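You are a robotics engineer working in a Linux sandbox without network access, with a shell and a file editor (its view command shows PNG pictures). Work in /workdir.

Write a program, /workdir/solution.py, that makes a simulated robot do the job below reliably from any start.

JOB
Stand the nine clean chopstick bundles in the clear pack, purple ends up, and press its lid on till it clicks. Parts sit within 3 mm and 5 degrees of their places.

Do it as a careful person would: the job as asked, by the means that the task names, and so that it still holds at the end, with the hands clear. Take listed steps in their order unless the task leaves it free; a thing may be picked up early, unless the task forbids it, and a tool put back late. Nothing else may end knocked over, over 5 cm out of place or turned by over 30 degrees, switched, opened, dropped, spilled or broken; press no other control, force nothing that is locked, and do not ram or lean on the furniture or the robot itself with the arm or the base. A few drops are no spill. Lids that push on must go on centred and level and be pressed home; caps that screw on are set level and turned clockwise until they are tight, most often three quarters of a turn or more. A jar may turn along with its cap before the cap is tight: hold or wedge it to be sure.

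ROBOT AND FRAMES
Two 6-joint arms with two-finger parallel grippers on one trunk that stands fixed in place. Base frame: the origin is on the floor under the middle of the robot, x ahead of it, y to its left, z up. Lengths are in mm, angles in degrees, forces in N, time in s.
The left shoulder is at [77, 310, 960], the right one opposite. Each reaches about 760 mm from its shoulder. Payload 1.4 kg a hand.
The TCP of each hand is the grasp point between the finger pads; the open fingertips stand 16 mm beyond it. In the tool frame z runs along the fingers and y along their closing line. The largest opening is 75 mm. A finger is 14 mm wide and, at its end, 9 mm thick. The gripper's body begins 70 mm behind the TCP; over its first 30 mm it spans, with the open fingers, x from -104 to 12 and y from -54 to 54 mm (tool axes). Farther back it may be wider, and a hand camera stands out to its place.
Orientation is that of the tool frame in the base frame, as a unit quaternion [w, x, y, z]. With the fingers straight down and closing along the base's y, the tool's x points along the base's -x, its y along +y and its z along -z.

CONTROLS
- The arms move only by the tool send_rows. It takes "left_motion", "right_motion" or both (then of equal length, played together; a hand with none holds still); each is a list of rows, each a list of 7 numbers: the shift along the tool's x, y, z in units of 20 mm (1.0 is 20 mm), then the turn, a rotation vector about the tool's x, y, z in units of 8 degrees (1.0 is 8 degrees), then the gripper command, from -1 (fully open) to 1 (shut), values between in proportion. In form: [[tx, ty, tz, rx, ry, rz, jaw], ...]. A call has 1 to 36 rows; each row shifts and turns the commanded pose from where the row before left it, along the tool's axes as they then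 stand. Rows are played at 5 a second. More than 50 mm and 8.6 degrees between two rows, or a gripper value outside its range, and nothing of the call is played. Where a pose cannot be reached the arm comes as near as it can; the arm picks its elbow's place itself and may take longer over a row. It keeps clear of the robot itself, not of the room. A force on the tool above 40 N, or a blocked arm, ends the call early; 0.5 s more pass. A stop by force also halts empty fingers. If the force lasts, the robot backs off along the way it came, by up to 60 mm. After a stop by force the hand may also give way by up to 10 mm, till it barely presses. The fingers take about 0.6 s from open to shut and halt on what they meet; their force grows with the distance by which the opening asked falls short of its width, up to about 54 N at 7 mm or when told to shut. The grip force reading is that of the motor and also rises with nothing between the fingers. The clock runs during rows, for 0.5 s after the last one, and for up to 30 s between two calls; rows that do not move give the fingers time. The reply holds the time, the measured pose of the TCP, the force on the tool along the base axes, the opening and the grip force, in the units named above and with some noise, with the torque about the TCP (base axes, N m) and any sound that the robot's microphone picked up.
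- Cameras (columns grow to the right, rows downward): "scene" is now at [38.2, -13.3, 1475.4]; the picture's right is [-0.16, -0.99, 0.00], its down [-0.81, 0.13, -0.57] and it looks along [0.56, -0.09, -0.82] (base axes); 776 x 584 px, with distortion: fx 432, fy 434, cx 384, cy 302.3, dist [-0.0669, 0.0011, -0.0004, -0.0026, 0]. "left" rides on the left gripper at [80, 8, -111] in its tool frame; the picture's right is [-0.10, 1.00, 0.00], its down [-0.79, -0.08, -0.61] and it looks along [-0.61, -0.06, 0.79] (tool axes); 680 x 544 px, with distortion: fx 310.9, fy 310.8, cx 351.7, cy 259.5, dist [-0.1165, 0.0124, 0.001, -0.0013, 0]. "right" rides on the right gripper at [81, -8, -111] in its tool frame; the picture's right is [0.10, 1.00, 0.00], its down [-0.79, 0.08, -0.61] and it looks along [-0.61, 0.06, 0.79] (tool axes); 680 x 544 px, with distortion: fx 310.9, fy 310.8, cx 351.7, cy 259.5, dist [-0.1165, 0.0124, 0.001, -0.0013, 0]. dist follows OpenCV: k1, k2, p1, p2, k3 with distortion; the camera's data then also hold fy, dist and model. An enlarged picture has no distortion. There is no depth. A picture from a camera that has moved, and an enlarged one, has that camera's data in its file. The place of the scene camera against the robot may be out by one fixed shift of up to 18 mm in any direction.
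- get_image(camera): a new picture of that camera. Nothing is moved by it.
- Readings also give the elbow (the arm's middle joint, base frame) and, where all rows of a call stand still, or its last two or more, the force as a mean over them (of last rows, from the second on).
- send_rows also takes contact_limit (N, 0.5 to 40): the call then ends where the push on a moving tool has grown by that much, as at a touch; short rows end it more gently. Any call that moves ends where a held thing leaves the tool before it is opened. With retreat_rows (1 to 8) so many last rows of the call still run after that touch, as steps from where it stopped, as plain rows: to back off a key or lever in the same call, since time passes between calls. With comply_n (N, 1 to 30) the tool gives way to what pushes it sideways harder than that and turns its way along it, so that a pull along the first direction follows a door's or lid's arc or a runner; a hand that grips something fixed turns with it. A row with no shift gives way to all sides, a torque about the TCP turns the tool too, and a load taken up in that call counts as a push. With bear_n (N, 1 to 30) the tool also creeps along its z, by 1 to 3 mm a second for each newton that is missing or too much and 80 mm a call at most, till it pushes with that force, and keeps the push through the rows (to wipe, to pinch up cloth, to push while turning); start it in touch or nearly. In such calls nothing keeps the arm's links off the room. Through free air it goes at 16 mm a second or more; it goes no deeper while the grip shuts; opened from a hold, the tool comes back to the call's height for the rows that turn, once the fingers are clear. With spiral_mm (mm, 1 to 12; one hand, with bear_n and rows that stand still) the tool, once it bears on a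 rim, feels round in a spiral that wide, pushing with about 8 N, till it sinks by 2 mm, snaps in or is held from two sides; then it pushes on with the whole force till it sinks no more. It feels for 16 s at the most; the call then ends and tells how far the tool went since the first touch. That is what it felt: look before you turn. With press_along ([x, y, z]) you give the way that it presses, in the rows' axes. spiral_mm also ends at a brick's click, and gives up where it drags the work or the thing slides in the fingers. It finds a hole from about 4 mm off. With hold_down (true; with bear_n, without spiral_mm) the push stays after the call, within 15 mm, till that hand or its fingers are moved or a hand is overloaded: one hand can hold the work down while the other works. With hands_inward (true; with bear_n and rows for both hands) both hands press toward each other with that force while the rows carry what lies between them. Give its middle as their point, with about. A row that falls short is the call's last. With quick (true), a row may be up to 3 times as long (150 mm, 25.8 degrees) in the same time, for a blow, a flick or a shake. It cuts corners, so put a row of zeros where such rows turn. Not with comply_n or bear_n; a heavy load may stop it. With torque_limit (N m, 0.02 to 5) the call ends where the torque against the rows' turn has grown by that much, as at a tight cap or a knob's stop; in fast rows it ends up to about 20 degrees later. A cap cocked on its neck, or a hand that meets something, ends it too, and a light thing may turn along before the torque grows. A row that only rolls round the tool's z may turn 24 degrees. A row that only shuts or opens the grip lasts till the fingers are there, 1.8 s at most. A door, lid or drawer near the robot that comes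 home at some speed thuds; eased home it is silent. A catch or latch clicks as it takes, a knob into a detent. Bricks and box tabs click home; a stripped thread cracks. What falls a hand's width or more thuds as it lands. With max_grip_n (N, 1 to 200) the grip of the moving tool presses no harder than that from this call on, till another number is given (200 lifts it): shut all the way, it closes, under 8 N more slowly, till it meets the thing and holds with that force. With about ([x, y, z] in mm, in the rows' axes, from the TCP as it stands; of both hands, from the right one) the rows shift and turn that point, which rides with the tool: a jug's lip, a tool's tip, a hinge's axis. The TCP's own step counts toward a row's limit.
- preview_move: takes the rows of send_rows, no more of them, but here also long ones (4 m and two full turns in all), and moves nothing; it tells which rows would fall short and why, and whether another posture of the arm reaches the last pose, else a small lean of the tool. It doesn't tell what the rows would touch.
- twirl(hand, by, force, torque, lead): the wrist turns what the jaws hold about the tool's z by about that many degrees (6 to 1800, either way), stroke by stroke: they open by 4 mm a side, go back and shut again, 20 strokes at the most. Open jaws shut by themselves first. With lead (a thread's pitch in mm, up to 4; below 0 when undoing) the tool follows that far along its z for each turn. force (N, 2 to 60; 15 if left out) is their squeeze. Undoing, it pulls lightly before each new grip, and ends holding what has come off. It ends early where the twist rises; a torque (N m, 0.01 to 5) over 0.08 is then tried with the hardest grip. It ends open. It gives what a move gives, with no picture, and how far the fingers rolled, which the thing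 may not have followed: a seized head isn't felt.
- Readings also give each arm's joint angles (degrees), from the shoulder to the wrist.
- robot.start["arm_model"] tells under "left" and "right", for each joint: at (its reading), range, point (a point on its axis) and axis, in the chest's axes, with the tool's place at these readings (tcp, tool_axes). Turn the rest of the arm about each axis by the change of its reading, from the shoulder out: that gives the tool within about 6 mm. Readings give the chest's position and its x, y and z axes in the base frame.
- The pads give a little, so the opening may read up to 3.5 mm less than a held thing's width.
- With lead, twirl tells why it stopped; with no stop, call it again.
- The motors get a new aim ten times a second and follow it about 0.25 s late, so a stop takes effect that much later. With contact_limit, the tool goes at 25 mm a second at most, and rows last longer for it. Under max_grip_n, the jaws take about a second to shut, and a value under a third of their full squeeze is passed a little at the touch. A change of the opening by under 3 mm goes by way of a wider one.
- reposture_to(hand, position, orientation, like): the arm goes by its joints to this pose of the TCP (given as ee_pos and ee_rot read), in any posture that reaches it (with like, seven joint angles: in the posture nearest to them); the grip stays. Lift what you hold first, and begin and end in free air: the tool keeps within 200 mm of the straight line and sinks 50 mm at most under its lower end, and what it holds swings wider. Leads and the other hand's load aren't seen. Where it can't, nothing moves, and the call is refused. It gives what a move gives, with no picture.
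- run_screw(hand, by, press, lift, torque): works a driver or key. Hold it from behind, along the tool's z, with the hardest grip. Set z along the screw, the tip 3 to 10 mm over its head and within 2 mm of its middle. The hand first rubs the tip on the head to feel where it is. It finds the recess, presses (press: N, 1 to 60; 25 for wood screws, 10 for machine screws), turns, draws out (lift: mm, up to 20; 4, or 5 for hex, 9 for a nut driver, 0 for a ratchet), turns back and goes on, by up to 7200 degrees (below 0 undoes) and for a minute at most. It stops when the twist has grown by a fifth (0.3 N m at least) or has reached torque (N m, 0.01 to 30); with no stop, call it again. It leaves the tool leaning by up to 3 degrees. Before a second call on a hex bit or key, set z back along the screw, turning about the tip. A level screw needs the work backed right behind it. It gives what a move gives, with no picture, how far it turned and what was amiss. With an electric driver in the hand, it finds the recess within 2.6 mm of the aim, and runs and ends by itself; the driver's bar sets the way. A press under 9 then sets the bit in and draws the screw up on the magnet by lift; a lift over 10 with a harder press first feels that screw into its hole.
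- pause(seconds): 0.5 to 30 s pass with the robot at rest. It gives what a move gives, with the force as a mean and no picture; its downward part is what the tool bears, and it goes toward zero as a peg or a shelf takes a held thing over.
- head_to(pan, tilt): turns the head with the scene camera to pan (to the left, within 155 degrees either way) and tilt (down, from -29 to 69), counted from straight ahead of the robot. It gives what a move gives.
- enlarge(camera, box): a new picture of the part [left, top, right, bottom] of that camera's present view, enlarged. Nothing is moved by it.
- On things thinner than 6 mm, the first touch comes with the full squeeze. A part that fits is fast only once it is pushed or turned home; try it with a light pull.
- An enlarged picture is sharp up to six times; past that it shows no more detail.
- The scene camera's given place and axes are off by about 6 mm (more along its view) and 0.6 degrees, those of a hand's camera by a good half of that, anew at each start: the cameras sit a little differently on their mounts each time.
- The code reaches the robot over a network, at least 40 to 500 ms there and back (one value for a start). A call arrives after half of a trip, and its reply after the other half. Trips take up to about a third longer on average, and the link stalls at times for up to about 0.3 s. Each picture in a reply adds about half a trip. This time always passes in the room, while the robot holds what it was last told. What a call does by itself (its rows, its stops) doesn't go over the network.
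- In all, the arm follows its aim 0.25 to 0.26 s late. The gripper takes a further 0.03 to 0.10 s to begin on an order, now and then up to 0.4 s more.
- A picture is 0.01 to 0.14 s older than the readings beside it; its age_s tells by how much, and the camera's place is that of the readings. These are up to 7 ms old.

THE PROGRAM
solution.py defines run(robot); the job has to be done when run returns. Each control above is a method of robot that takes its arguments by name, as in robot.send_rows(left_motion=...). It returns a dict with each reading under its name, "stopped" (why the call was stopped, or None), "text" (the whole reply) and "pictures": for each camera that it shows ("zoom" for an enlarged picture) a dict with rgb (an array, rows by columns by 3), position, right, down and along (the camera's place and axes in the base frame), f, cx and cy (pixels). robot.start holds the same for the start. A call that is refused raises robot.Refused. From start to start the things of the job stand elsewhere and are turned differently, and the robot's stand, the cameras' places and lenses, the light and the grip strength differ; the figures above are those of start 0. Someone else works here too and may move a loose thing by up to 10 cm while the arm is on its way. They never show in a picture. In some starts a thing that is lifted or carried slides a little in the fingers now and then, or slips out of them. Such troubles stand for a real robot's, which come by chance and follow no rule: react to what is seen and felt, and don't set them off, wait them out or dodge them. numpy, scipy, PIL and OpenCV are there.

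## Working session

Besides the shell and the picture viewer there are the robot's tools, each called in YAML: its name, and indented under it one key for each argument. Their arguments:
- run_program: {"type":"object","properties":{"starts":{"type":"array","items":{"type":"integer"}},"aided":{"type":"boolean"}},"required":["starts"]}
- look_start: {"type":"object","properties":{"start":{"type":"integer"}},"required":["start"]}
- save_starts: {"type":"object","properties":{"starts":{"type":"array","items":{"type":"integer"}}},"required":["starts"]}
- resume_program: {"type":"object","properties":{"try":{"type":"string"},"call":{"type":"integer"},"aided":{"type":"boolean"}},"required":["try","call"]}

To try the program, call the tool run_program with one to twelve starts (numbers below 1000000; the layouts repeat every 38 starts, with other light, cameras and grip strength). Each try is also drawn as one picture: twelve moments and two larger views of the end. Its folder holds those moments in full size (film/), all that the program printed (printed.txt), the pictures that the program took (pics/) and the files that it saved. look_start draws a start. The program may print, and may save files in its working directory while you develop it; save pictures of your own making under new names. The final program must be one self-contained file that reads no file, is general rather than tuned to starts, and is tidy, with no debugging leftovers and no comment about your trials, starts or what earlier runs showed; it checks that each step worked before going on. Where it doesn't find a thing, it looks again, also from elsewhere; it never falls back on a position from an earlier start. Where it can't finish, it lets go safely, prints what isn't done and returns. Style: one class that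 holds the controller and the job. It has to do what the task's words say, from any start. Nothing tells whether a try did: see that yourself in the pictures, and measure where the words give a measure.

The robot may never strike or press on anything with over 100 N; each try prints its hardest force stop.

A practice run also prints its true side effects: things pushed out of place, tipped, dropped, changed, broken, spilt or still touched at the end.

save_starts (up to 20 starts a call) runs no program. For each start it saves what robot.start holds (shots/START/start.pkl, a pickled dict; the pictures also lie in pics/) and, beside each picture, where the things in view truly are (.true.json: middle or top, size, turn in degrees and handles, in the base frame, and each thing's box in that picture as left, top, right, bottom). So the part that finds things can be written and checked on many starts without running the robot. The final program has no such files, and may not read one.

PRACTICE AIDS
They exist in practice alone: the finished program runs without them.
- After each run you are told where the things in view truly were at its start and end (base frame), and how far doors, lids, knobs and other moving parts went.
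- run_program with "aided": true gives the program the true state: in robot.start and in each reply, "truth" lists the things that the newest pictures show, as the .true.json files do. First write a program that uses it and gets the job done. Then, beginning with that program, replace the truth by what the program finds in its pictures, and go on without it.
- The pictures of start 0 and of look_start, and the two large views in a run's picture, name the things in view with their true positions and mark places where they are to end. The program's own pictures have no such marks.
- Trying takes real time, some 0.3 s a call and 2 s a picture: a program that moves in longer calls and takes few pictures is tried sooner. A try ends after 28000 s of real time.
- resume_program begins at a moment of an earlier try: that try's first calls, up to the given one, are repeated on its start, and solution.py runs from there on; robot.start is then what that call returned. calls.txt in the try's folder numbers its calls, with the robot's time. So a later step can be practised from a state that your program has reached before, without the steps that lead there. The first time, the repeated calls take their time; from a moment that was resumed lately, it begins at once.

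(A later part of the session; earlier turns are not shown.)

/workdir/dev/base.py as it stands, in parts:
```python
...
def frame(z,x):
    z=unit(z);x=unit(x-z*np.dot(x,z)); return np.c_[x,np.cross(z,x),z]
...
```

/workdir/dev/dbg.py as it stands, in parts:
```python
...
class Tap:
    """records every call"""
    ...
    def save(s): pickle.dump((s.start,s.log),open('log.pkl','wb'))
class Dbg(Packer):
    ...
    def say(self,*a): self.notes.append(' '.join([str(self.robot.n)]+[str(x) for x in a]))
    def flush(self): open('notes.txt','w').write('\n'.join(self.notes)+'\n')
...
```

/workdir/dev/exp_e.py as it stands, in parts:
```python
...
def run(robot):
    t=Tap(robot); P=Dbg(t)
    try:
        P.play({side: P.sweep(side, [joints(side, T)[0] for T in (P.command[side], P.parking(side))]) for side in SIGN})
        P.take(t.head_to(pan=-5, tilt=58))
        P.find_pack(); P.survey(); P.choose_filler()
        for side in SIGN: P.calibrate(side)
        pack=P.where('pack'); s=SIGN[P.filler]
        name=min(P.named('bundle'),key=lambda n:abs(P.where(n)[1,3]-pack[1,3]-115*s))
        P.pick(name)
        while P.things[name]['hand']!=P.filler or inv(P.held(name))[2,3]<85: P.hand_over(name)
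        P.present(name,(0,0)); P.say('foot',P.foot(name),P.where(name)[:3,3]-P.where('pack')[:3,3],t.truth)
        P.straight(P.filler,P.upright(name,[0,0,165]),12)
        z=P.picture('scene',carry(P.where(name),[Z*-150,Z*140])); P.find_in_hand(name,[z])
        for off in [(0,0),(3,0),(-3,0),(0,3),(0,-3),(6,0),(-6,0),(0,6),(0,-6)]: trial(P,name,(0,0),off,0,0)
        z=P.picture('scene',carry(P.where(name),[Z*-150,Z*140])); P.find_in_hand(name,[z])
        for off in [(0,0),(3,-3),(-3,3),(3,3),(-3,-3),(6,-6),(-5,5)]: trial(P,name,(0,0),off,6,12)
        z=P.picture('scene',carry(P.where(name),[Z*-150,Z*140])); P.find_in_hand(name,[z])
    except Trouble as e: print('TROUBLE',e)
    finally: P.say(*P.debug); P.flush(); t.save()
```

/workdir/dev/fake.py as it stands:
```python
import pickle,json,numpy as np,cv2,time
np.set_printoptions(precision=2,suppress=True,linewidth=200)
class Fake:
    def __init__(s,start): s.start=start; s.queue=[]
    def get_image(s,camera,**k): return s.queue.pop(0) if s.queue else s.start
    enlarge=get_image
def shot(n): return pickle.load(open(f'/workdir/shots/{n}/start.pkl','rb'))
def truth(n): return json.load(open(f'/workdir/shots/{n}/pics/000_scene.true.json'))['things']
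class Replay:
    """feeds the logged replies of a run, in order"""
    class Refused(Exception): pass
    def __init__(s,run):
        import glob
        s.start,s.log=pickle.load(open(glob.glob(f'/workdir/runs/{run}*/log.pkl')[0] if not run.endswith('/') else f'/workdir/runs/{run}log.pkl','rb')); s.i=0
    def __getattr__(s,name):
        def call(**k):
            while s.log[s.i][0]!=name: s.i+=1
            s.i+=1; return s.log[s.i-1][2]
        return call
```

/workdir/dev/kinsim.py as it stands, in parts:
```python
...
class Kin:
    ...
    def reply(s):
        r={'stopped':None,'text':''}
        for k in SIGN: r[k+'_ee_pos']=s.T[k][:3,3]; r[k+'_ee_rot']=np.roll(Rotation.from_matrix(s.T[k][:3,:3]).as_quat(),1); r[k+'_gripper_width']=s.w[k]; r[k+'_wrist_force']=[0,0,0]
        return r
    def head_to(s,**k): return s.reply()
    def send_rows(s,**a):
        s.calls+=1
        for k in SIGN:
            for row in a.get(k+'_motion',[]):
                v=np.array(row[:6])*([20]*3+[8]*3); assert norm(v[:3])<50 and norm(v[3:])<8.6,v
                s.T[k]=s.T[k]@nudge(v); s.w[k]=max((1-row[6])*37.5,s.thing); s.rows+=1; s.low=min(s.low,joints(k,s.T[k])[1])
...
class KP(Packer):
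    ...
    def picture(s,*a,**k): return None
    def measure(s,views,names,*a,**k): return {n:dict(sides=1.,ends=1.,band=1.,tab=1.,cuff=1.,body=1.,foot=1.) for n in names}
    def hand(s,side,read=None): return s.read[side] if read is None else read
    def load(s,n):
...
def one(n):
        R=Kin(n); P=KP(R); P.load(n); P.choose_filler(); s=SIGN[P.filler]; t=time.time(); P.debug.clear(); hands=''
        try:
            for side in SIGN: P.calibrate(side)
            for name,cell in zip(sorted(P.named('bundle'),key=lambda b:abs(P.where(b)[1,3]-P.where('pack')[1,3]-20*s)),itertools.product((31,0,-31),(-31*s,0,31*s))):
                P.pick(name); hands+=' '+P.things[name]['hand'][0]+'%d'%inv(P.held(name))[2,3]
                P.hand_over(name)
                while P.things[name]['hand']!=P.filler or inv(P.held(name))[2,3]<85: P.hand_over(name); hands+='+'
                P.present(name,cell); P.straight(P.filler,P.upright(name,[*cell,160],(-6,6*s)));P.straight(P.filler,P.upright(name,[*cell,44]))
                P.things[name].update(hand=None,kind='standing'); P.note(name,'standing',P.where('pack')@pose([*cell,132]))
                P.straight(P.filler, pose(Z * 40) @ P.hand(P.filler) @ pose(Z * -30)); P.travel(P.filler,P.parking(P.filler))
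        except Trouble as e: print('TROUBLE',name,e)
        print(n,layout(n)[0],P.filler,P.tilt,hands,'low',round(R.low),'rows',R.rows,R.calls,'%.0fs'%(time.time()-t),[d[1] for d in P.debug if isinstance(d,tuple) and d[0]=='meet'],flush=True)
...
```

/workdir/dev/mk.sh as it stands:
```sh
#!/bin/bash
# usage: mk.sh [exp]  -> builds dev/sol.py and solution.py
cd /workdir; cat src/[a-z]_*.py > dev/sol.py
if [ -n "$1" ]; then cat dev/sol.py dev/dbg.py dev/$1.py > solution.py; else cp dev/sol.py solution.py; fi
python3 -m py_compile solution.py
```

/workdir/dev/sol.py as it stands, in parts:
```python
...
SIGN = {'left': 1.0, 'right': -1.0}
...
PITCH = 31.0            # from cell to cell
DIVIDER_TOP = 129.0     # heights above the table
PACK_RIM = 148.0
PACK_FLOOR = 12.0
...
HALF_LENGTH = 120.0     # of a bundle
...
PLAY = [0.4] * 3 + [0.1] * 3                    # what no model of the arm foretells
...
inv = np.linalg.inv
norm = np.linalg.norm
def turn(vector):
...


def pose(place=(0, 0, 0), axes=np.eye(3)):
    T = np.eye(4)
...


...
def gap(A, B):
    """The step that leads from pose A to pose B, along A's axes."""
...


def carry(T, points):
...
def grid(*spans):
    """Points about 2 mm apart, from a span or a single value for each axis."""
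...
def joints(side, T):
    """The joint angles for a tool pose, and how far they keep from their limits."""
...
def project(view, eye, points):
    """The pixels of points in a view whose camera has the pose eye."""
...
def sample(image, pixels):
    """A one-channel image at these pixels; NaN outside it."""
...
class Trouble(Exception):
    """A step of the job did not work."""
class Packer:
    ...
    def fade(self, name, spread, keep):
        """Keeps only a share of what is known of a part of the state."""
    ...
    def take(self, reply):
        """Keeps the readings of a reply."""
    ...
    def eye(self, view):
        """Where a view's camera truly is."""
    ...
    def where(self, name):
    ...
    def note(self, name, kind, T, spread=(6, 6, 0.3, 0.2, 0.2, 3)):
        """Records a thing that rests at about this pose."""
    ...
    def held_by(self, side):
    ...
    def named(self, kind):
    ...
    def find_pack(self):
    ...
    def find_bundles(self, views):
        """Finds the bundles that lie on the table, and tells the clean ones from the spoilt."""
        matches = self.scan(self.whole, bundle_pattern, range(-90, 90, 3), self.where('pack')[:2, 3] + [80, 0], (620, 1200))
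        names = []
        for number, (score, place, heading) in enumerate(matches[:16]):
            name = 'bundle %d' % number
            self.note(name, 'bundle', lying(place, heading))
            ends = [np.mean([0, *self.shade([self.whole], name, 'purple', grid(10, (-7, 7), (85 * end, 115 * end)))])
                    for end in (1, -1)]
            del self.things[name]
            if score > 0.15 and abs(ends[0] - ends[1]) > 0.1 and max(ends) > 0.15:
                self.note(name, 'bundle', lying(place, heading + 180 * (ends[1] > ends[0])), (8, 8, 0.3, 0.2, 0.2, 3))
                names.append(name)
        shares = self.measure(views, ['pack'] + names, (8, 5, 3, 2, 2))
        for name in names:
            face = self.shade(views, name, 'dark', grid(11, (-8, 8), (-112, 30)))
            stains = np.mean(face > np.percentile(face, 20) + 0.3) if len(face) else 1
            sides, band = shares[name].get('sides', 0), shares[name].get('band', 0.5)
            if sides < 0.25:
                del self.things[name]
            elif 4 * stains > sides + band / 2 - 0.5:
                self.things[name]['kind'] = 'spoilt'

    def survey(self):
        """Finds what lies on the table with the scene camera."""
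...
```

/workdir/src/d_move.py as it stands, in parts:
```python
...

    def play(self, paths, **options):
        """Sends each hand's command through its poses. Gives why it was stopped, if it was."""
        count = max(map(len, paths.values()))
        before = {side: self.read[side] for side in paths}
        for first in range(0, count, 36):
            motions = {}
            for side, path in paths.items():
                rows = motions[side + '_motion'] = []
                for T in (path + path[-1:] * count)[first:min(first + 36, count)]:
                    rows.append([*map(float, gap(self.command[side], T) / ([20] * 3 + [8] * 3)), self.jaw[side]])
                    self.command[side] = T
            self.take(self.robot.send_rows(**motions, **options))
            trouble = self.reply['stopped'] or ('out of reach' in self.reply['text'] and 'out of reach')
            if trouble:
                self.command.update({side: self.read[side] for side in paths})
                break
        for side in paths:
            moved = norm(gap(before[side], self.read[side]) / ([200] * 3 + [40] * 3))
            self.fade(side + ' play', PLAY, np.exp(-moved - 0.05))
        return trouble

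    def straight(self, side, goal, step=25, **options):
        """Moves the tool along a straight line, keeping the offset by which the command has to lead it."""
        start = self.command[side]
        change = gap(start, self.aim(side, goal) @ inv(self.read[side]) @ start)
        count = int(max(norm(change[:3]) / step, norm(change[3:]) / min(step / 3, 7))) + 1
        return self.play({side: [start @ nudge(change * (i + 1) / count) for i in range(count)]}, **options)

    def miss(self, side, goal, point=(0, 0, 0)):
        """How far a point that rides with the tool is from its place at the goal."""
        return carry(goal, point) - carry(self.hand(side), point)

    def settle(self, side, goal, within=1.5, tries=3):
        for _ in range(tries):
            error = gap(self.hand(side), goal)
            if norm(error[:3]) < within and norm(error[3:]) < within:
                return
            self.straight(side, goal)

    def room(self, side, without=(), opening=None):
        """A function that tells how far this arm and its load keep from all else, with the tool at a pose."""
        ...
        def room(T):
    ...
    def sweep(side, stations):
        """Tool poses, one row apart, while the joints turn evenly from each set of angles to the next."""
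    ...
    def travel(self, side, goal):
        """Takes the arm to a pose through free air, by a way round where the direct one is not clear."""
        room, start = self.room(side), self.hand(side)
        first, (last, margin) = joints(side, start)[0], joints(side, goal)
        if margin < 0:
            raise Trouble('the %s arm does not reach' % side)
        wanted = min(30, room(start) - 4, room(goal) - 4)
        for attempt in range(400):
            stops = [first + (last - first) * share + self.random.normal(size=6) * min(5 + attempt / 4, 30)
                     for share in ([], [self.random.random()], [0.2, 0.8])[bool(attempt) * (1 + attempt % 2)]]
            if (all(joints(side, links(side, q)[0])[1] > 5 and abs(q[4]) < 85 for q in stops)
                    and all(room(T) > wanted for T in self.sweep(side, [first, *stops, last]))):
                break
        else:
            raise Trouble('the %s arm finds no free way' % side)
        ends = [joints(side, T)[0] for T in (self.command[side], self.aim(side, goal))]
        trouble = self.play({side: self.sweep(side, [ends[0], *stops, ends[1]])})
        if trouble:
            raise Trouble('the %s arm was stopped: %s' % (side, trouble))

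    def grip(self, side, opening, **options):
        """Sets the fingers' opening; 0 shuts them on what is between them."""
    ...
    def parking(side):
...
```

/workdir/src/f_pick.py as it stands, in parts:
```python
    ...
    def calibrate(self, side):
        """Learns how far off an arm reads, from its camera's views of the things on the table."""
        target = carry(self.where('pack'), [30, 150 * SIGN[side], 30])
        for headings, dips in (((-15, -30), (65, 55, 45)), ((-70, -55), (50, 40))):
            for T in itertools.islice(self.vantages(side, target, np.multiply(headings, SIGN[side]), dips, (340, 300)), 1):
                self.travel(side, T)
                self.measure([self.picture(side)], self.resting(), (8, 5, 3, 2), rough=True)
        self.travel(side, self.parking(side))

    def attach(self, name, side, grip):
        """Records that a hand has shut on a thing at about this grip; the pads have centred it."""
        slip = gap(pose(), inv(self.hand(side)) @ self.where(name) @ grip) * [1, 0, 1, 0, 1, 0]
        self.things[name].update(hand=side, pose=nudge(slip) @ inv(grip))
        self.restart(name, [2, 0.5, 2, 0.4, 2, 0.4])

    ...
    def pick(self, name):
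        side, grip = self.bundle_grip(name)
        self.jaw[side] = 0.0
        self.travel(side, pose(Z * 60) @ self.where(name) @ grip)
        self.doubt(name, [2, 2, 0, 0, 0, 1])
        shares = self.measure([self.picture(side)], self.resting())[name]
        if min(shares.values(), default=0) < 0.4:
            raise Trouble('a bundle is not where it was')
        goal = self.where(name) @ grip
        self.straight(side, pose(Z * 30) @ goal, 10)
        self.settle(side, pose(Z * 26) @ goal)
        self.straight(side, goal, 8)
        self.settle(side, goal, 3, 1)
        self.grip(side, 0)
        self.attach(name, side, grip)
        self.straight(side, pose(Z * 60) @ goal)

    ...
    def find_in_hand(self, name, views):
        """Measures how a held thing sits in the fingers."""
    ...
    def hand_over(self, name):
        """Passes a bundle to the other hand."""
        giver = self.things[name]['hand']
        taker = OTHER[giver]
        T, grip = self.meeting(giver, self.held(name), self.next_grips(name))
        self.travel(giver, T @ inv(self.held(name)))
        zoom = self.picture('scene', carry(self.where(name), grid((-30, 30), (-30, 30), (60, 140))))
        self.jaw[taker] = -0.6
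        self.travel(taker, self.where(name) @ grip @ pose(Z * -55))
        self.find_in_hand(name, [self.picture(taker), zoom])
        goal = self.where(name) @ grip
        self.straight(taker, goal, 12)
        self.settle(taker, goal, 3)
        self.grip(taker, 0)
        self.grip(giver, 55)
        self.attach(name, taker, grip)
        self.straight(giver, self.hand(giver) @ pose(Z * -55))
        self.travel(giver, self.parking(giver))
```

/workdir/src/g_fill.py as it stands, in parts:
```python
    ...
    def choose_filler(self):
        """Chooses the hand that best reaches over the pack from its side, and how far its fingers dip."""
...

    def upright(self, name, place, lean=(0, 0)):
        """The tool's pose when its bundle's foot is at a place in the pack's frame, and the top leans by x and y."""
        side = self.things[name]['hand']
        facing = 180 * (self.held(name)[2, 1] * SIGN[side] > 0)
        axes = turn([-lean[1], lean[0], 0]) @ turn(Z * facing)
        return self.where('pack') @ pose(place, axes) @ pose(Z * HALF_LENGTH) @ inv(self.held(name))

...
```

View /workdir/pics/m.png

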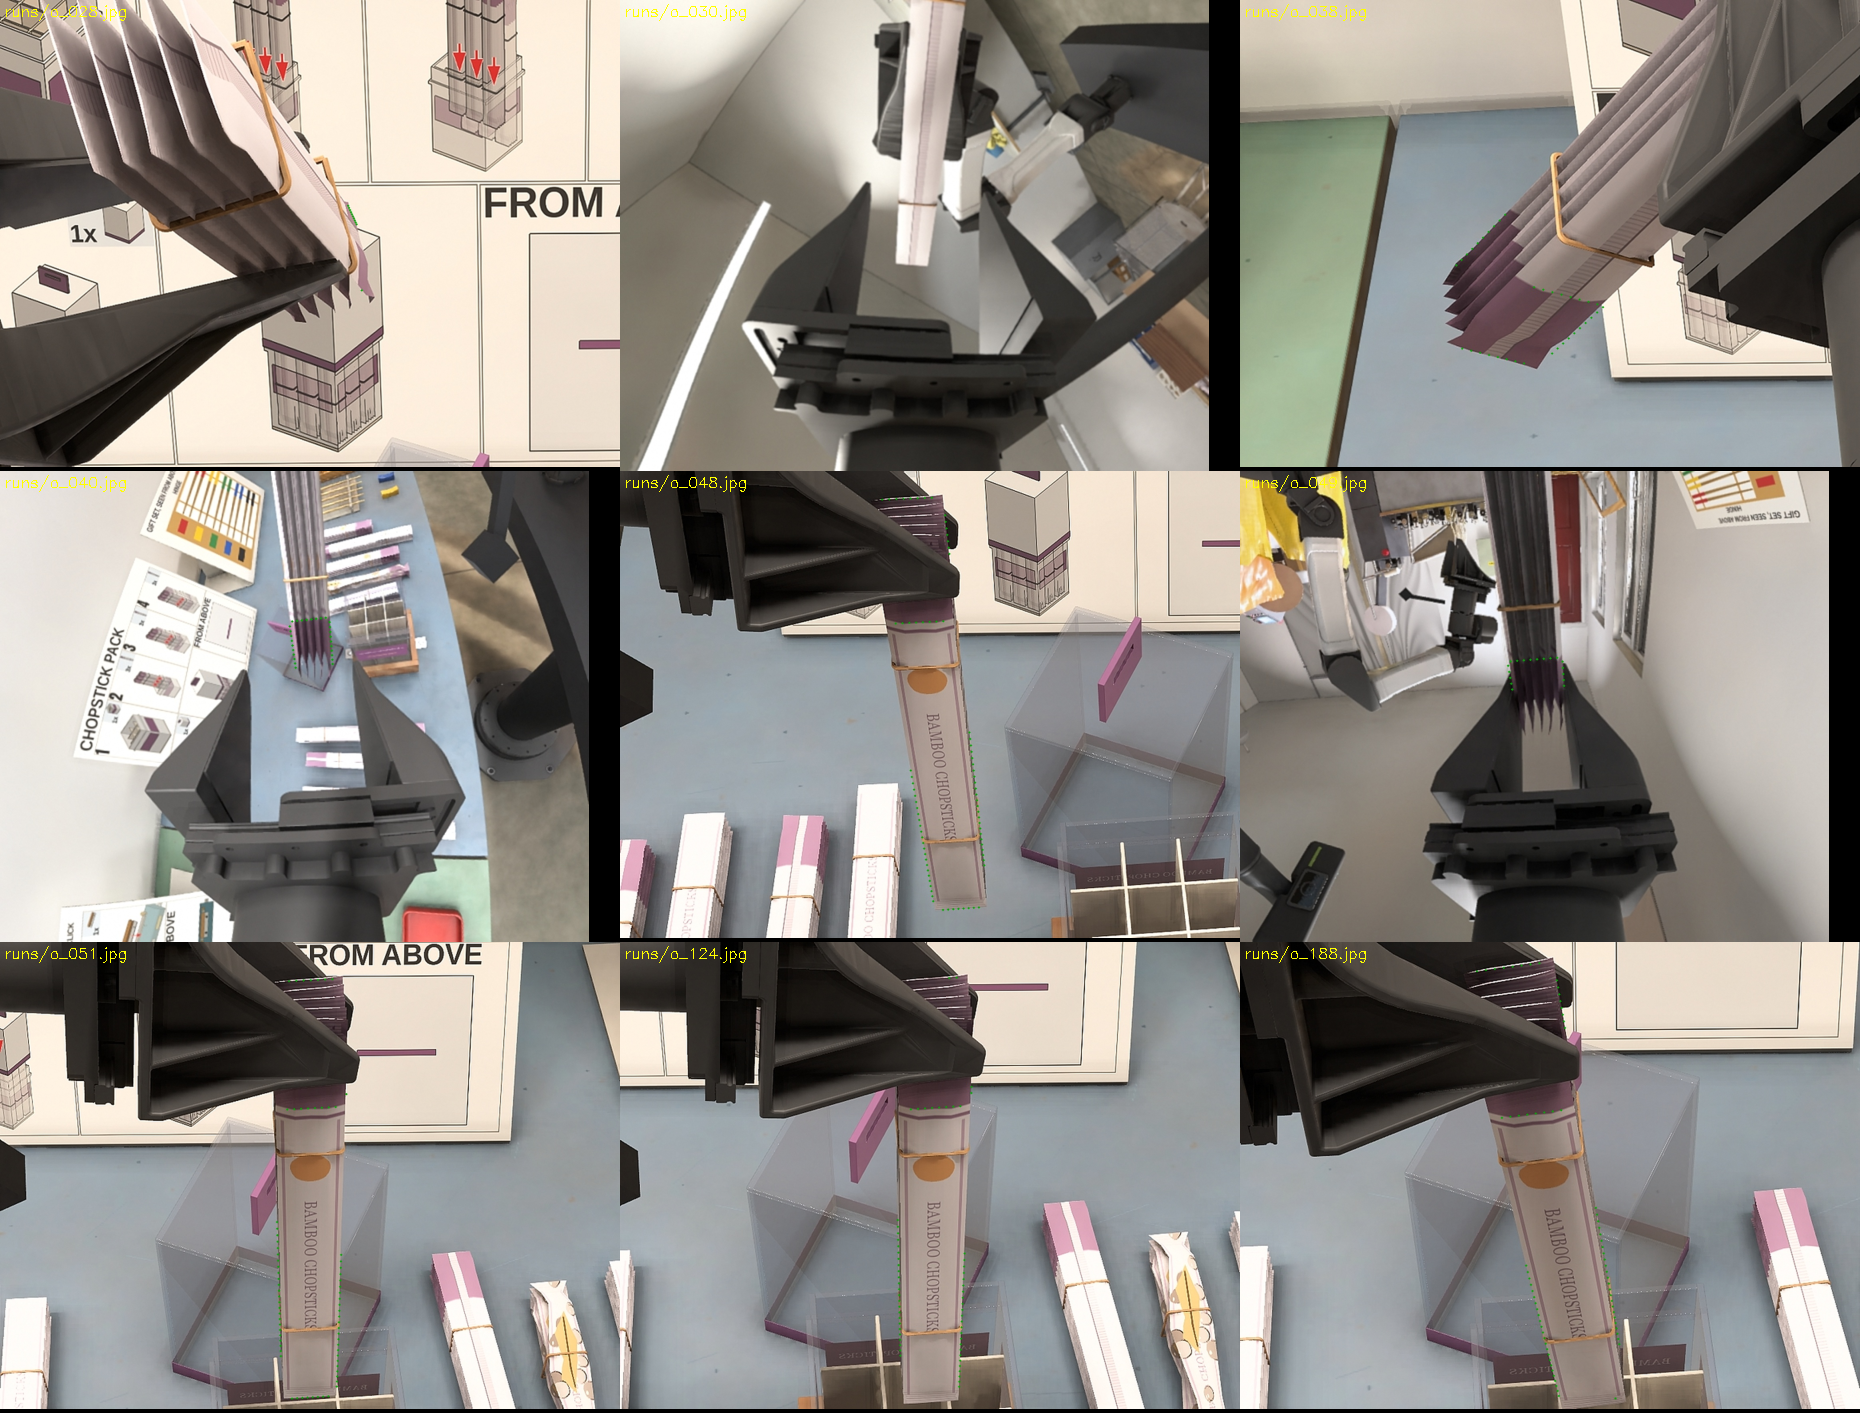

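```bash
cd /workdir; python3 - <<'E'
s=open('src/d_move.py').read()
a=s.index("    def play("); b=s.index("    def straight(")
s=s[:a]+'''    def play(self, paths, **options):
        """Sends each hand's command through its poses."""
        count = max(map(len, paths.values()))
        before = dict(self.read)
        for first in range(0, count, 36):
            motions = {}
            for side, path in paths.items():
                rows = motions[side + '_motion'] = []
                for T in (path + path[-1:] * count)[first:min(first + 36, count)]:
                    rows.append([*map(float, gap(self.command[side], T) / ([20] * 3 + [8] * 3)), self.jaw[side]])
                    self.command[side] = T
            self.take(self.robot.send_rows(**motions, **options))
            if self.reply['stopped'] or 'out of reach' in self.reply['text']:
                self.command.update({side: self.read[side] for side in paths})
                break
        for side in paths:
            moved = norm(gap(before[side], self.read[side]) / ([200] * 3 + [40] * 3))
            self.fade(side + ' play', PLAY, np.exp(-moved - 0.05))
        if self.reply['stopped'] and 'contact_limit' not in options:
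            raise Trouble('a move was stopped: %s' % self.reply['stopped'])

    def shift(self, side, vector, step=10, **options):
        """Moves the command by a vector."""
        count = int(norm(vector) / step) + 1
        self.play({side: [pose(np.multiply(vector, (i + 1) / count)) @ self.command[side] for i in range(count)]}, **options)

'''+s[b:]
s=s.replace("        return self.play({side: [start @ nudge","        self.play({side: [start @ nudge")
a=s.index("    def miss("); b=s.index("    def settle(")
s=s[:a]+s[b:]
s=s.replace("""        trouble = self.play({side: self.sweep(side, [ends[0], *stops, ends[1]])})
        if trouble:
            raise Trouble('the %s arm was stopped: %s' % (side, trouble))
""","""        self.play({side: self.sweep(side, [ends[0], *stops, ends[1]])})
        if norm(gap(self.hand(side), goal)[:3]) > 30:
            raise Trouble('the %s arm fell short' % side)
""")
s+='''
    def park(self, side):
        if norm(gap(self.hand(side), self.parking(side))[:3]) > 40:
            self.travel(side, self.parking(side))
'''
open('src/d_move.py','w').write(s)

s=open('src/f_pick.py').read()
s=s.replace("self.travel(side, self.parking(side))","self.park(side)").replace("self.travel(giver, self.parking(giver))","self.park(giver)")
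s=s.replace("""        self.grip(side, 0)
        self.attach(name, side, grip)
""","""        self.seize(side, 25)
        self.attach(name, side, grip)
""").replace("""        self.grip(taker, 0)
""","""        self.seize(taker, 25)
""").replace("Z * 102","Z * 104")
s=s.replace('''    def attach(self''','''    def seize(self, side, width):
        """Shuts the fingers on something this wide, or else opens them again and backs off."""
        before = self.jaw[side]
        self.grip(side, 0)
        if abs(self.opening[side] - width) > 4.5:
            self.grip(side, 37.5 * (1 - before))
            self.straight(side, self.hand(side) @ pose(Z * -55))
            raise Trouble('the %s hand missed' % side)

    def attach(self''')
s=s.replace("""        if min(shares.values(), default=0) < 0.4:""","""        if min(shares.values(), default=0) < 0.35:""")
open('src/f_pick.py','w').write(s)

s=open('src/g_fill.py').read()
a=s.index("    def upright(self")
s=s[:a]+'''    def upright(self, name, place):
        """The tool's pose when its bundle stands with its foot at a place in the pack's frame."""
        facing = turn(Z * 180 * (self.held(name)[2, 1] * SIGN[self.filler] > 0))
        return self.where('pack') @ pose(place + Z * HALF_LENGTH, facing) @ inv(self.held(name))

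    def foot(self, name):
        """Where a bundle's white end is, in the pack's frame."""
        return carry(inv(self.where('pack')) @ self.where(name), Z * -HALF_LENGTH)

    def steer(self, name, place, sink):
        """Moves a held bundle's foot toward a place over the pack, and down."""
        self.shift(self.filler, self.where('pack')[:3, :3] @ [*0.8 * (place - self.foot(name)[:2]), -sink], 3)

    def stands(self, cell):
        """Whether the near side of a cell shows a purple end at the height of a standing bundle."""
        pack = self.where('pack') @ pose([*cell, PACK_FLOOR + HALF_LENGTH])
        view = self.picture('scene', carry(pack, [[-30, -30, 20], [30, 30, 140]]))
        band, body = (np.nanmean(sample(view['purple'], project(view, self.eye(view), carry(pack, grid(-12, (-8, 8), span)))))
                      for span in ((88, 110), (56, 70)))
        self.debug.append(('stands', band, body))
        return band > 0.2 and band > 2 * body

    def stand(self, name, cell):
        """Stands the bundle that the filling hand holds in a cell."""
        side = self.filler
        free = np.array([-1, SIGN[side]])
        beside = np.array([cell[0] - 6, 92 * SIGN[side], PACK_RIM + 26])
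        self.travel(side, self.upright(name, beside))
        for offset in [(0, 0), (0, 0), (0, 3), (3, 0), (0, -3), (-3, 0), (3, 4), (-3, -4), (-3, 4), (3, -4)]:
            zoom = self.picture('scene', carry(self.where(name), [Z * -150, Z * 140]))
            shares = self.find_in_hand(name, [self.picture(side), zoom])
            if max(shares.get('body', 0), shares.get('cuff', 0)) < 0.4:
                raise Trouble('the bundle is not seen in the hand')
            place = cell + free * offset
            self.straight(side, self.upright(name, [*cell + 5 * free, PACK_RIM + 26]), 12)
            for _ in range(12):
                height = self.foot(name)[2]
                if height < DIVIDER_TOP + 8:
                    break
                self.steer(name, place - 2.5 * np.sign(cell) * (height > PACK_RIM - 2), 5)
            self.debug.append(('foot', self.foot(name) - [*cell, 0]))
            self.steer(name, place, 26)
            self.debug.append(('foot', self.foot(name) - [*cell, 0]))
            if self.foot(name)[2] < DIVIDER_TOP - 7:
                break
            self.shift(side, Z * (PACK_RIM + 55 - self.foot(name)[2]))
            self.straight(side, self.upright(name, beside), 12)
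        else:
            raise Trouble('the bundle does not go into its cell')
        self.straight(side, self.upright(name, [*cell, 62]), 8)
        self.steer(name, cell, self.foot(name)[2] - 46)
        self.debug.append(('deep', self.foot(name) - [*cell, 0]))
        self.grip(side, 45)
        self.note(name, 'standing', self.where('pack') @ pose([*cell, PACK_FLOOR + HALF_LENGTH]))
        self.straight(side, pose(Z * 40) @ self.hand(side) @ pose(Z * -30))
        self.park(side)
        if not self.stands(cell):
            del self.things[name]
            raise Trouble('the bundle does not stand in its cell')
        self.things['cell %d %d' % tuple(cell)] = self.things.pop(name)
        self.slot['cell %d %d' % tuple(cell)] = self.slot.pop(name)
'''
s=s.replace("""        self.note(name, 'standing', self.where('pack') @ pose([*cell, PACK_FLOOR + HALF_LENGTH]))
""","""        del self.things[name]
        name = 'cell %d' % len(self.named('standing'))
        self.note(name, 'standing', self.where('pack') @ pose([*cell, PACK_FLOOR + HALF_LENGTH]))
""").replace("""        self.things['cell %d %d' % tuple(cell)] = self.things.pop(name)
        self.slot['cell %d %d' % tuple(cell)] = self.slot.pop(name)
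""","")
s+='''
    def fill(self):
        """Takes the next step with the next bundle: rows from the back, each from its far side."""
        row, column = divmod(len(self.named('standing')), 3)
        held = [name for side in SIGN for name in self.held_by(side)]
        if not held:
            if not self.named('bundle'):
                raise Trouble('no clean bundle is found')
            middle = carry(self.where('pack'), Y * 25 * SIGN[self.filler])
            self.pick(min(self.named('bundle'), key=lambda name: abs(self.where(name)[1, 3] - middle[1])))
        elif self.held_by(self.filler) and self.things[held[0]].get('ready'):
            self.stand(held[0], PITCH * np.array([1 - row, (column - 1) * SIGN[self.filler]]))
        else:
            self.hand_over(held[0])
'''
open('src/g_fill.py','w').write(s)
s=open('src/f_pick.py').read()
s=s.replace("""        self.attach(name, taker, grip)
""","""        self.attach(name, taker, grip)
        self.things[name]['ready'] = grip[2, 3] > 100
""")
open('src/f_pick.py','w').write(s)
E
cat > src/i_work.py <<'E'

    # ------------------------------------------------------------------ the whole job

    def prepare(self):
        """Clears the scene camera's view, finds the things and learns how far off the arms read."""
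        self.play({side: self.sweep(side, [joints(side, T)[0] for T in (self.command[side], self.parking(side))])
                   for side in SIGN})
        self.take(self.robot.head_to(pan=-5, tilt=58))
        self.find_pack()
        self.survey()
        self.choose_filler()
        for side in SIGN:
            self.calibrate(side)

    def recover(self):
        """Forgets what has left the fingers, takes the free hands away and looks afresh."""
        for side in SIGN:
            for name in self.held_by(side):
                if self.things[name]['kind'] == 'bundle' and abs(self.opening[side] - 25) > 6:
                    del self.things[name]
        for side in SIGN:
            if not self.held_by(side):
                if self.room(side)(self.hand(side)) < 15:
                    self.grip(side, max(self.opening[side], 40))
                    self.straight(side, pose(Z * 25) @ self.hand(side) @ pose(Z * -40))
                self.park(side)
        if not any(map(self.held_by, SIGN)):
            self.survey()
E
cat > dev/exp_f.py <<'E'
def run(robot):
    t=Tap(robot); P=Dbg(t); fails=0
    try:
        P.prepare()
        while len(P.named('standing'))<9 and fails<5:
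            try: P.fill()
            except Trouble as e:
                fails+=1; print(t.n,e); P.say('TROUBLE',e); P.recover()
            if P.debug: P.say(*[' '.join(str(np.round(x,2) if not isinstance(x,str) else x) for x in d) for d in P.debug]); P.debug.clear()
        print(len(P.named('standing')))
        P.robot=None; d={k:v for k,v in P.__dict__.items() if k!='whole'}; P.robot=t; pickle.dump(d,open('state.pkl','wb'))
    except Trouble as e: print('TROUBLE',e)
    finally: P.flush(); t.save()
E
dev/mk.sh exp_f; cd dev; python3 - <<'E'
s=open('kinsim.py').read()
a=s.index("            for name,cell in zip"); b=s.index("        except Trouble")
s=s[:a]+'''            while len(P.named('standing'))<9:
                k=len(P.named('standing')); was=any(map(P.held_by,SIGN)); P.fill(); h=[x for sd in SIGN for x in P.held_by(sd)]
                if h: hands+='+' if was else ' '+P.things[h[0]]['hand'][0]+'%d'%inv(P.held(h[0]))[2,3]
'''+s[b:]
s=s.replace("print('TROUBLE',name,e)","print('TROUBLE',e)").replace("    def hand(s,side","    def stands(s,cell): return True\n    def hand(s,side")
open('kinsim.py','w').write(s)
E
export OMP_NUM_THREADS=1 OPENBLAS_NUM_THREADS=1; python3 kinsim.py 0 4
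```

```text
0 (435, -50) left 8  l40++ r-39+ l20++ l0++ r0+ l0++ l0++ r0+ r39+ low 7 rows 2184 303 93s [16, 16, 25, 14, 18, 14, 19, 16, 15, 17, 14, 19, 25, 14]
4 (435, 50) right 8  r-60++ l0+ l39+ r0++ r-80++ l0+ l0+ r0++ l0+ low 7 rows 2100 297 98s [16, 25, 15, 12, 17, 19, 14, 25, 25, 15, 19, 17, 25]
```

run_program:
  starts: [0,4]
  aided: true

```text
start 0: the program ran to its end; ended at 898 s after 456 calls; force stops 0; side effects: none; picture: runs/015_start0/film.png
truly, at the start (base frame, mm): chopstick bundle middle [479.0, 67.0, 752.0], turned -88.0 degrees; chopstick bundle middle [498.0, 123.0, 752.0], turned -91.0 degrees; chopstick bundle middle [476.0, 175.0, 752.0], turned -93.0 degrees; chopstick bundle middle [483.0, 236.0, 752.0], turned -91.0 degrees; chopstick bundle middle [465.0, 284.0, 752.0], turned -91.0 degrees; chopstick bundle middle [514.0, -170.0, 752.0], turned -86.0 degrees; chopstick bundle middle [497.0, -280.0, 752.0], turned -89.0 degrees; chopstick bundle middle [460.0, -338.0, 752.0], turned -91.0 degrees; chopstick bundle middle [549.0, -400.0, 752.0], turned -94.0 degrees; clear lid middle [590.0, -42.0, 822.0], turned -27.0 degrees; yellow chopstick rest middle [370.0, -505.0, 748.0], turned 5.0 degrees; scrap tray middle [385.0, 545.0, 752.0], turned -90.0 degrees; blue chopstick rest middle [370.0, -575.0, 748.0], turned -6.0 degrees; thumb nut middle [510.0, 425.0, 747.0], turned -90.0 degrees; thumb nut middle [510.0, 475.0, 747.0], turned -90.0 degrees; element cover middle [470.0, 600.0, 747.0], turned -90.0 degrees
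truly, at the end (base frame, mm): chopstick bundle middle [467.0, -81.0, 872.0], turned -91.0 degrees; chopstick bundle middle [466.0, -18.0, 872.0], turned -91.0 degrees; chopstick bundle middle [435.0, -79.0, 872.0], turned 90.0 degrees; chopstick bundle middle [434.0, -20.0, 872.0], turned -90.0 degrees; chopstick bundle middle [403.0, -80.0, 872.0], turned 90.0 degrees; chopstick bundle middle [468.0, -49.0, 872.0], turned -91.0 degrees; chopstick bundle middle [434.0, -49.0, 872.0], turned -90.0 degrees; chopstick bundle middle [404.0, -48.0, 872.0], turned -90.0 degrees; chopstick bundle middle [405.0, -20.0, 872.0], turned -91.0 degrees; clear lid middle [590.0, -39.0, 822.0], turned -26.0 degrees; yellow chopstick rest middle [370.0, -505.0, 748.0], turned 5.0 degrees; scrap tray middle [385.0, 545.0, 752.0], turned -90.0 degrees; blue chopstick rest middle [370.0, -575.0, 748.0], turned -6.0 degrees; thumb nut middle [510.0, 475.0, 747.0], turned -90.0 degrees; element cover middle [470.0, 600.0, 747.0], turned -90.0 degrees; thumb nut middle [510.0, 425.0, 747.0], turned -90.0 degrees
truly, parts that move: case lid turns from 0 (shut) to 120 (open) degrees: 120 at the start, 120 to 120 on the way, 120 at the end
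79 a move was stopped: stopped in row 12 (right hand): the held thing left the tool; the commanded pose is now the measured one
411 a bundle is not where it was
9

start 4: the program ran to its end; ended at 863 s after 401 calls; force stops 0; side effects: none; picture: runs/015_start4/film.png
truly, at the start (base frame, mm): chopstick bundle middle [491.0, 170.0, 752.0], turned -87.0 degrees; chopstick bundle middle [548.0, 223.0, 752.0], turned -88.0 degrees; chopstick bundle middle [485.0, 283.0, 752.0], turned -90.0 degrees; chopstick bundle middle [504.0, 340.0, 752.0], turned -89.0 degrees; chopstick bundle middle [453.0, 398.0, 752.0], turned -89.0 degrees; chopstick bundle middle [505.0, -73.0, 752.0], turned -87.0 degrees; chopstick bundle middle [490.0, -178.0, 752.0], turned -89.0 degrees; chopstick bundle middle [576.0, -232.0, 752.0], turned -89.0 degrees; chopstick bundle middle [502.0, -319.0, 752.0], turned -74.0 degrees; clear lid middle [666.0, 59.0, 822.0], turned 16.0 degrees; yellow chopstick rest middle [370.0, -405.0, 748.0], turned 5.0 degrees; blue chopstick rest middle [370.0, -475.0, 748.0], turned -6.0 degrees; scrap tray middle [385.0, 645.0, 752.0], turned -90.0 degrees; thumb nut middle [510.0, 525.0, 747.0], turned -90.0 degrees; red chopstick middle [550.0, -417.0, 758.0], turned 0.0 degrees; black chopstick middle [550.0, -445.0, 758.0], turned 0.0 degrees
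truly, at the end (base frame, mm): chopstick bundle middle [469.0, 51.0, 872.0], turned -90.0 degrees; chopstick bundle middle [468.0, 18.0, 872.0], turned -90.0 degrees; chopstick bundle middle [435.0, 49.0, 872.0], turned -90.0 degrees; chopstick bundle middle [405.0, 81.0, 872.0], turned -90.0 degrees; chopstick bundle middle [403.0, 18.0, 872.0], turned -90.0 degrees; chopstick bundle middle [468.0, 80.0, 872.0], turned 90.0 degrees; chopstick bundle middle [438.0, 82.0, 872.0], turned -90.0 degrees; chopstick bundle middle [437.0, 19.0, 872.0], turned -90.0 degrees; chopstick bundle middle [407.0, 49.0, 872.0], turned -90.0 degrees; clear lid middle [666.0, 59.0, 822.0], turned 16.0 degrees; blue chopstick rest middle [370.0, -475.0, 748.0], turned -6.0 degrees; yellow chopstick rest middle [370.0, -405.0, 748.0], turned 5.0 degrees; scrap tray middle [385.0, 645.0, 752.0], turned -90.0 degrees; thumb nut middle [510.0, 525.0, 747.0], turned -90.0 degrees; thumb nut middle [510.0, 575.0, 747.0], turned -90.0 degrees; bamboo case middle [455.0, -715.0, 753.0], turned -90.0 degrees
9
```

```bash
cd /workdir/runs; for r in 015_start0 015_start4; do echo $r; cut -c1-210 $r/notes.txt | grep -v "^[0-9]* meet" | sed "s/measure //; s/'//g" | tail -n +8; done
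```

```text
015_start0
21 [left] ck:9|0:999|1:599|2:999|3:|4:|6:|7:|8:659|9:98|id:
33 [right, scene] bundle 2 ba7 moved [-0.   0.2 -0.  -0.   0.9 -0. ]
45 [left, scene] bundle 2 ba7 cu6 to7 moved [-1.4 -0.3  7.5 -0.1  0.8 -0. ]
54 [left, scene] bundle 2 ba7 bo9 cu6 fo9 to8 moved [ 2.2  0.2  5.4 -0.4 -0.6  0.3]
71 foot [  0.2  -0.1 133.7] foot [  0.8  -0.7 108. ] deep [ 1.  -0.8 47.9] stands 0.49 0.09
73 [right] ck:8|0:|1:|3:799|4:989|6:99|7:999|8:|9:|id:3
79 TROUBLE a move was stopped: stopped in row 12 (right hand): the held thing left the tool; the commanded pose is now the measured one
84 [scene, scene, scene] ck:9|0:999|1:999|2:99|3:999|4:195|5:999|6:999|7:999|8:999
85 [scene] lid fa9 ne5 ta9 moved [-0.4  0.9  0.  -0.  -0.   4.4]
87 [right] ck:|0:|1:|2:499|3:99|5:|6:|7:|8:|id:795
99 [left, scene] bundle 2 ba9 cu8 to3 moved [ 1.9 -1.7 -3.8  0.3  0.5  0.1]
107 [left, scene] bundle 2 ba7 bo9 cu4 fo9 to5 moved [-1.8  3.  -2.1 -1.2  0.6  0.1]
123 foot [  0.7  -0.2 136.1] foot [  0.8  -0.4 112.1] deep [ 0.2 -0.2 46.9] stands 0.47 0.08
125 [left] ck:|0:999|1:99|3:|5:|6:|7:9|8:999|id:996
137 [right, scene] bundle 0 ba8 cu6 moved [ 0.3 -0.   1.7 -0.   0.6  0. ]
147 [left, scene] bundle 0 ba6 bo0 cu8 to9 moved [ 0.2  0.2  0.7 -0.  -0.4 -0. ]
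156 [left, scene] bundle 0 ba8 bo9 cu6 fo9 to8 moved [ 1.6 -2.1  0.4  0.4 -0.6  0. ]
173 foot [  0.   -1.  136.1] foot [  0.4   0.1 111.5] deep [-0.2  0.2 46. ] stands 0.47 0.09
175 [left] ck:|1:9|3:|5:|6:|7:699|8:999|id:996
184 [right, scene] bundle 7 ba9 moved [ 0.7 -0.2 -0.2  0.1  1.  -0. ]
194 [left, scene] bundle 7 ba9 cu8 to9 moved [-0.1 -0.2 -1.6  0.1 -0.7  0. ]
203 [left, scene] bundle 7 ba9 bo9 cu8 fo9 to9 moved [ 0.1 -1.6  0.3  0.1  0.   0. ]
222 foot [  0.3   0.5 133.7] foot [  0.8  -0.5 110.2] deep [-1.2 -0.2 45.1] stands 0.62 0.09
224 [right] ck:|1:|3:99|5:989|6:9|8:|id:990
236 [left, scene] bundle 3 ba7 cu9 to9 moved [ 0.6  0.4  1.9 -0.   0.1 -0.1]
245 [left, scene] bundle 3 ba6 bo9 cu6 fo0 moved [ 0.9 -0.2 -0.9 -0.2 -0.2  0.1]
261 [left, scene] bundle 3 ba8 bo9 cu6 fo9 to8 moved [ 0.9  1.1 -0.   1.8 -0.4  0. ]
278 foot [ -0.   -0.5 135.8] foot [  7.7  -9.5 128.1] foot [ -1.4   0.6 134.1] foot [  1.7  -0.2 116. ] deep [ 0.3 -1.7 46.8] stands 0.49 0.1
280 [left] ck:|1:99|5:|6:|8:9|id:892
289 [right, scene] bundle 1 ba8 cu5 moved [-0.3  0.   1.  -0.   0.3 -0. ]
299 [left, scene] bundle 1 ba7 bo6 cu5 to9 moved [ 3.8  0.   2.2  0.1  0.4 -0. ]
308 [left, scene] bundle 1 ba9 bo9 cu7 fo9 to7 moved [ 1.3  1.   2.  -0.1 -0.3  0.1]
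324 foot [ -0.2  -0.7 136.9] foot [  0.2  -0.2 114.8] deep [ 0.7 -0.4 46.5] stands 0.46 0.08
326 [left] ck:|5:|6:|8:999|id:99
336 [right, scene] bundle 8 ba6 bo2 cu5 to0 moved [ 0.8 -0.7 -3.3  0.3  1.   0.1]
347 [left, scene] bundle 8 ba9 cu5 to9 moved [-0.4 -0.7 -2.9  0.2 -1.5 -0. ]
356 [left, scene] bundle 8 ba8 bo9 cu7 fo8 to9 moved [-0.7 -0.5 -1.5 -0.2  0.3  0. ]
372 foot [  0.9   0.9 135.5] foot [  1.1  -1.6 115.4] deep [-0.8 -0.1 46.3] stands 0.63 0.1
374 [right] ck:|5:999|6:999|id:79
383 [left, scene] bundle 6 ba8 cu8 to8 moved [-1.3 -0.3 -3.7  0.  -0.3 -0. ]
393 [left, scene] bundle 6 ba9 bo9 cu7 fo9 to8 moved [ 0.1  1.9 -0.3  0.1 -0.   0.1]
409 foot [ -1.1   1.7 133.6] foot [  1.8  -0.6 116.1] deep [ 0.4 -0.2 45.6] stands 0.47 0.08
411 [right] ck:|5:908|id:0
411 TROUBLE a bundle is not where it was
416 [scene, scene, scene] ck:4|0:999|1:195
417 [scene] lid fa8 ne9 ta9 moved [ 2.5  1.  -0.  -0.1  0.  -1.1]
419 [right] ck:|0:959|id:0
431 [left, scene] bundle 0 ba7 cu9 moved [-0.1  0.2  0.5  0.   1.  -0. ]
440 [left, scene] bundle 0 ba8 bo9 cu6 fo9 to6 moved [-0.3 -0.1 -0.2  0.1  0.3  0.1]
456 foot [ -0.1  -0.  135.6] foot [  0.9  -1.7 115.5] deep [ 0.9 -0.7 46.8] stands 0.47 0.07
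015_start4
21 [right] ck:9|0:|1:959|2:959|3:|4:999|5:|6:|7:|9:|id:0
33 [left, scene] bundle 2 ba9 cu7 to9 moved [ 0.9 -0.4 -3.7  0.2  0.8 -0. ]
43 [right, scene] bundle 2 ba6 cu8 to9 moved [ 0.3 -1.9 -0.6  0.1 -0.1 -0.1]
52 [right, scene] bundle 2 ba9 bo9 cu8 fo9 to9 moved [ 3.   0.4 -1.7 -0.4 -0.9 -0.1]
68 foot [ -3.   -1.6 129.9] foot [  1.2   1.4 111.3] deep [ 0.2  0.3 47.4] stands 0.58 0.01
70 [left] ck:8|0:99|1:|3:979|4:|5:999|6:99|7:799|9:|id:56
79 [right, scene] bundle 0 ba8 cu9 to9 moved [3.1 0.4 0.1 0.1 0.1 0. ]
89 [right, scene] bundle 0 ba9 bo9 cu5 fo0 to7 moved [ 1.1  0.9 -0.1  0.1 -0.2 -0.1]
105 foot [ -0.2   0.7 134.5] foot [ -0.6  -0.  110.9] deep [ 0.1 -0.2 47.6] stands 0.42 0.01
107 [left] ck:|1:|3:999|4:|5:9|6:999|7:99|9:|id:877
116 [right, scene] bundle 3 ba8 cu8 moved [ 0.9  0.2 -0.8 -0.   0.5 -0. ]
125 [right, scene] bundle 3 ba9 bo9 cu7 fo9 moved [-0.4  0.1 -1.3 -0.3  0.1  0. ]
141 foot [ -1.4   1.  134.4] foot [  0.6  -0.3 110.8] deep [ 0.8 -0.5 45.8] stands 0.41 0.03
143 [right] ck:|1:99|4:99|5:|6:|7:|9:899|id:975
152 [left, scene] bundle 1 ba4 cu6 moved [ 1.9  0.3 -1.7 -0.1 -0.7 -0. ]
162 [right, scene] bundle 1 ba8 cu7 to9 moved [ 2.8 -0.1  1.8  0.1  1.8  0. ]
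171 [right, scene] bundle 1 ba9 bo9 cu7 fo0 to7 moved [ 0.4  1.1 -0.7 -0.7 -0.1 -0. ]
187 foot [ -0.8   0.4 134.2] foot [ -0.5   0.2 113.2] deep [ 0.3  1.2 46. ] stands 0.41 0.0
189 [left] ck:|4:|5:999|6:699|7:99|9:|id:975
201 [right, scene] bundle 5 ba8 bo5 cu7 moved [ 0.9 -0.1 -2.4  0.   0.  -0. ]
211 [right, scene] bundle 5 ba9 bo9 cu6 fo9 moved [ 0.4 -1.5 -1.  -0.  -0.1  0. ]
227 foot [  0.    0.7 134.4] foot [  1.2   0.7 113.8] deep [ 0.1 -0.5 44.7] stands 0.43 0.03
229 [right] ck:|4:859|6:|7:|9:9|id:993
241 [left, scene] bundle 4 ba8 cu6 moved [ 1.1  0.6 -1.8 -0.3  0.6 -0. ]
251 [right, scene] bundle 4 ba7 cu7 to9 moved [-0.  -0.6  0.3  0.4 -0.9 -0. ]
259 [right, scene] bundle 4 ba9 bo9 cu6 fo9 moved [-0.6 -2.2 -0.2  0.6  0.1 -0. ]
276 foot [  0.    0.6 134.1] foot [  1.   -0.2 112.1] deep [ 1.4  0.2 45.3] stands 0.42 0.02
278 [left] ck:|6:999|7:99|9:|id:994
289 [right, scene] bundle 7 ba6 cu9 to9 moved [ 3.2 -0.2  0.2  0.1  0.6  0. ]
298 [right, scene] bundle 7 ba9 bo9 cu6 fo9 to8 moved [ 1.6  0.6  0.4 -0.3 -0.6 -0. ]
314 foot [ -0.1  -1.2 136.3] foot [  2.3   0.8 117.5] deep [ 0.3  0.8 46.5] stands 0.44 0.02
316 [right] ck:|6:|9:99|id:995
328 [left, scene] bundle 9 ba5 cu8 to6 moved [ 1.5 -0.1  0.2  0.1  0.7  0. ]
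338 [right, scene] bundle 9 ba9 bo0 cu7 to6 moved [-0.3  1.2  0.2 -0.5 -0.4 -0. ]
346 [right, scene] bundle 9 ba9 bo9 cu7 fo0 to9 moved [ 0.3  1.7 -0.3  0.3 -0.1 -0. ]
361 foot [  1.3  -0.1 132.6] foot [ -1.3   1.2 109.5] deep [-0.4  0.3 45.2] stands 0.43 0.0
363 [left] ck:|6:999|id:895
375 [right, scene] bundle 6 ba8 bo1 cu8 to8 moved [ 2.  -0.3 -2.3  0.1  0.1  0. ]
384 [right, scene] bundle 6 ba9 bo9 cu6 fo9 to7 moved [ 0.4  0.5 -3.7  0.2 -0.2  0. ]
401 foot [ -0.7   0.1 132.9] foot [  0.    0.3 112.5] deep [ 0.4  0.3 46.3] stands 0.44 0.04
```

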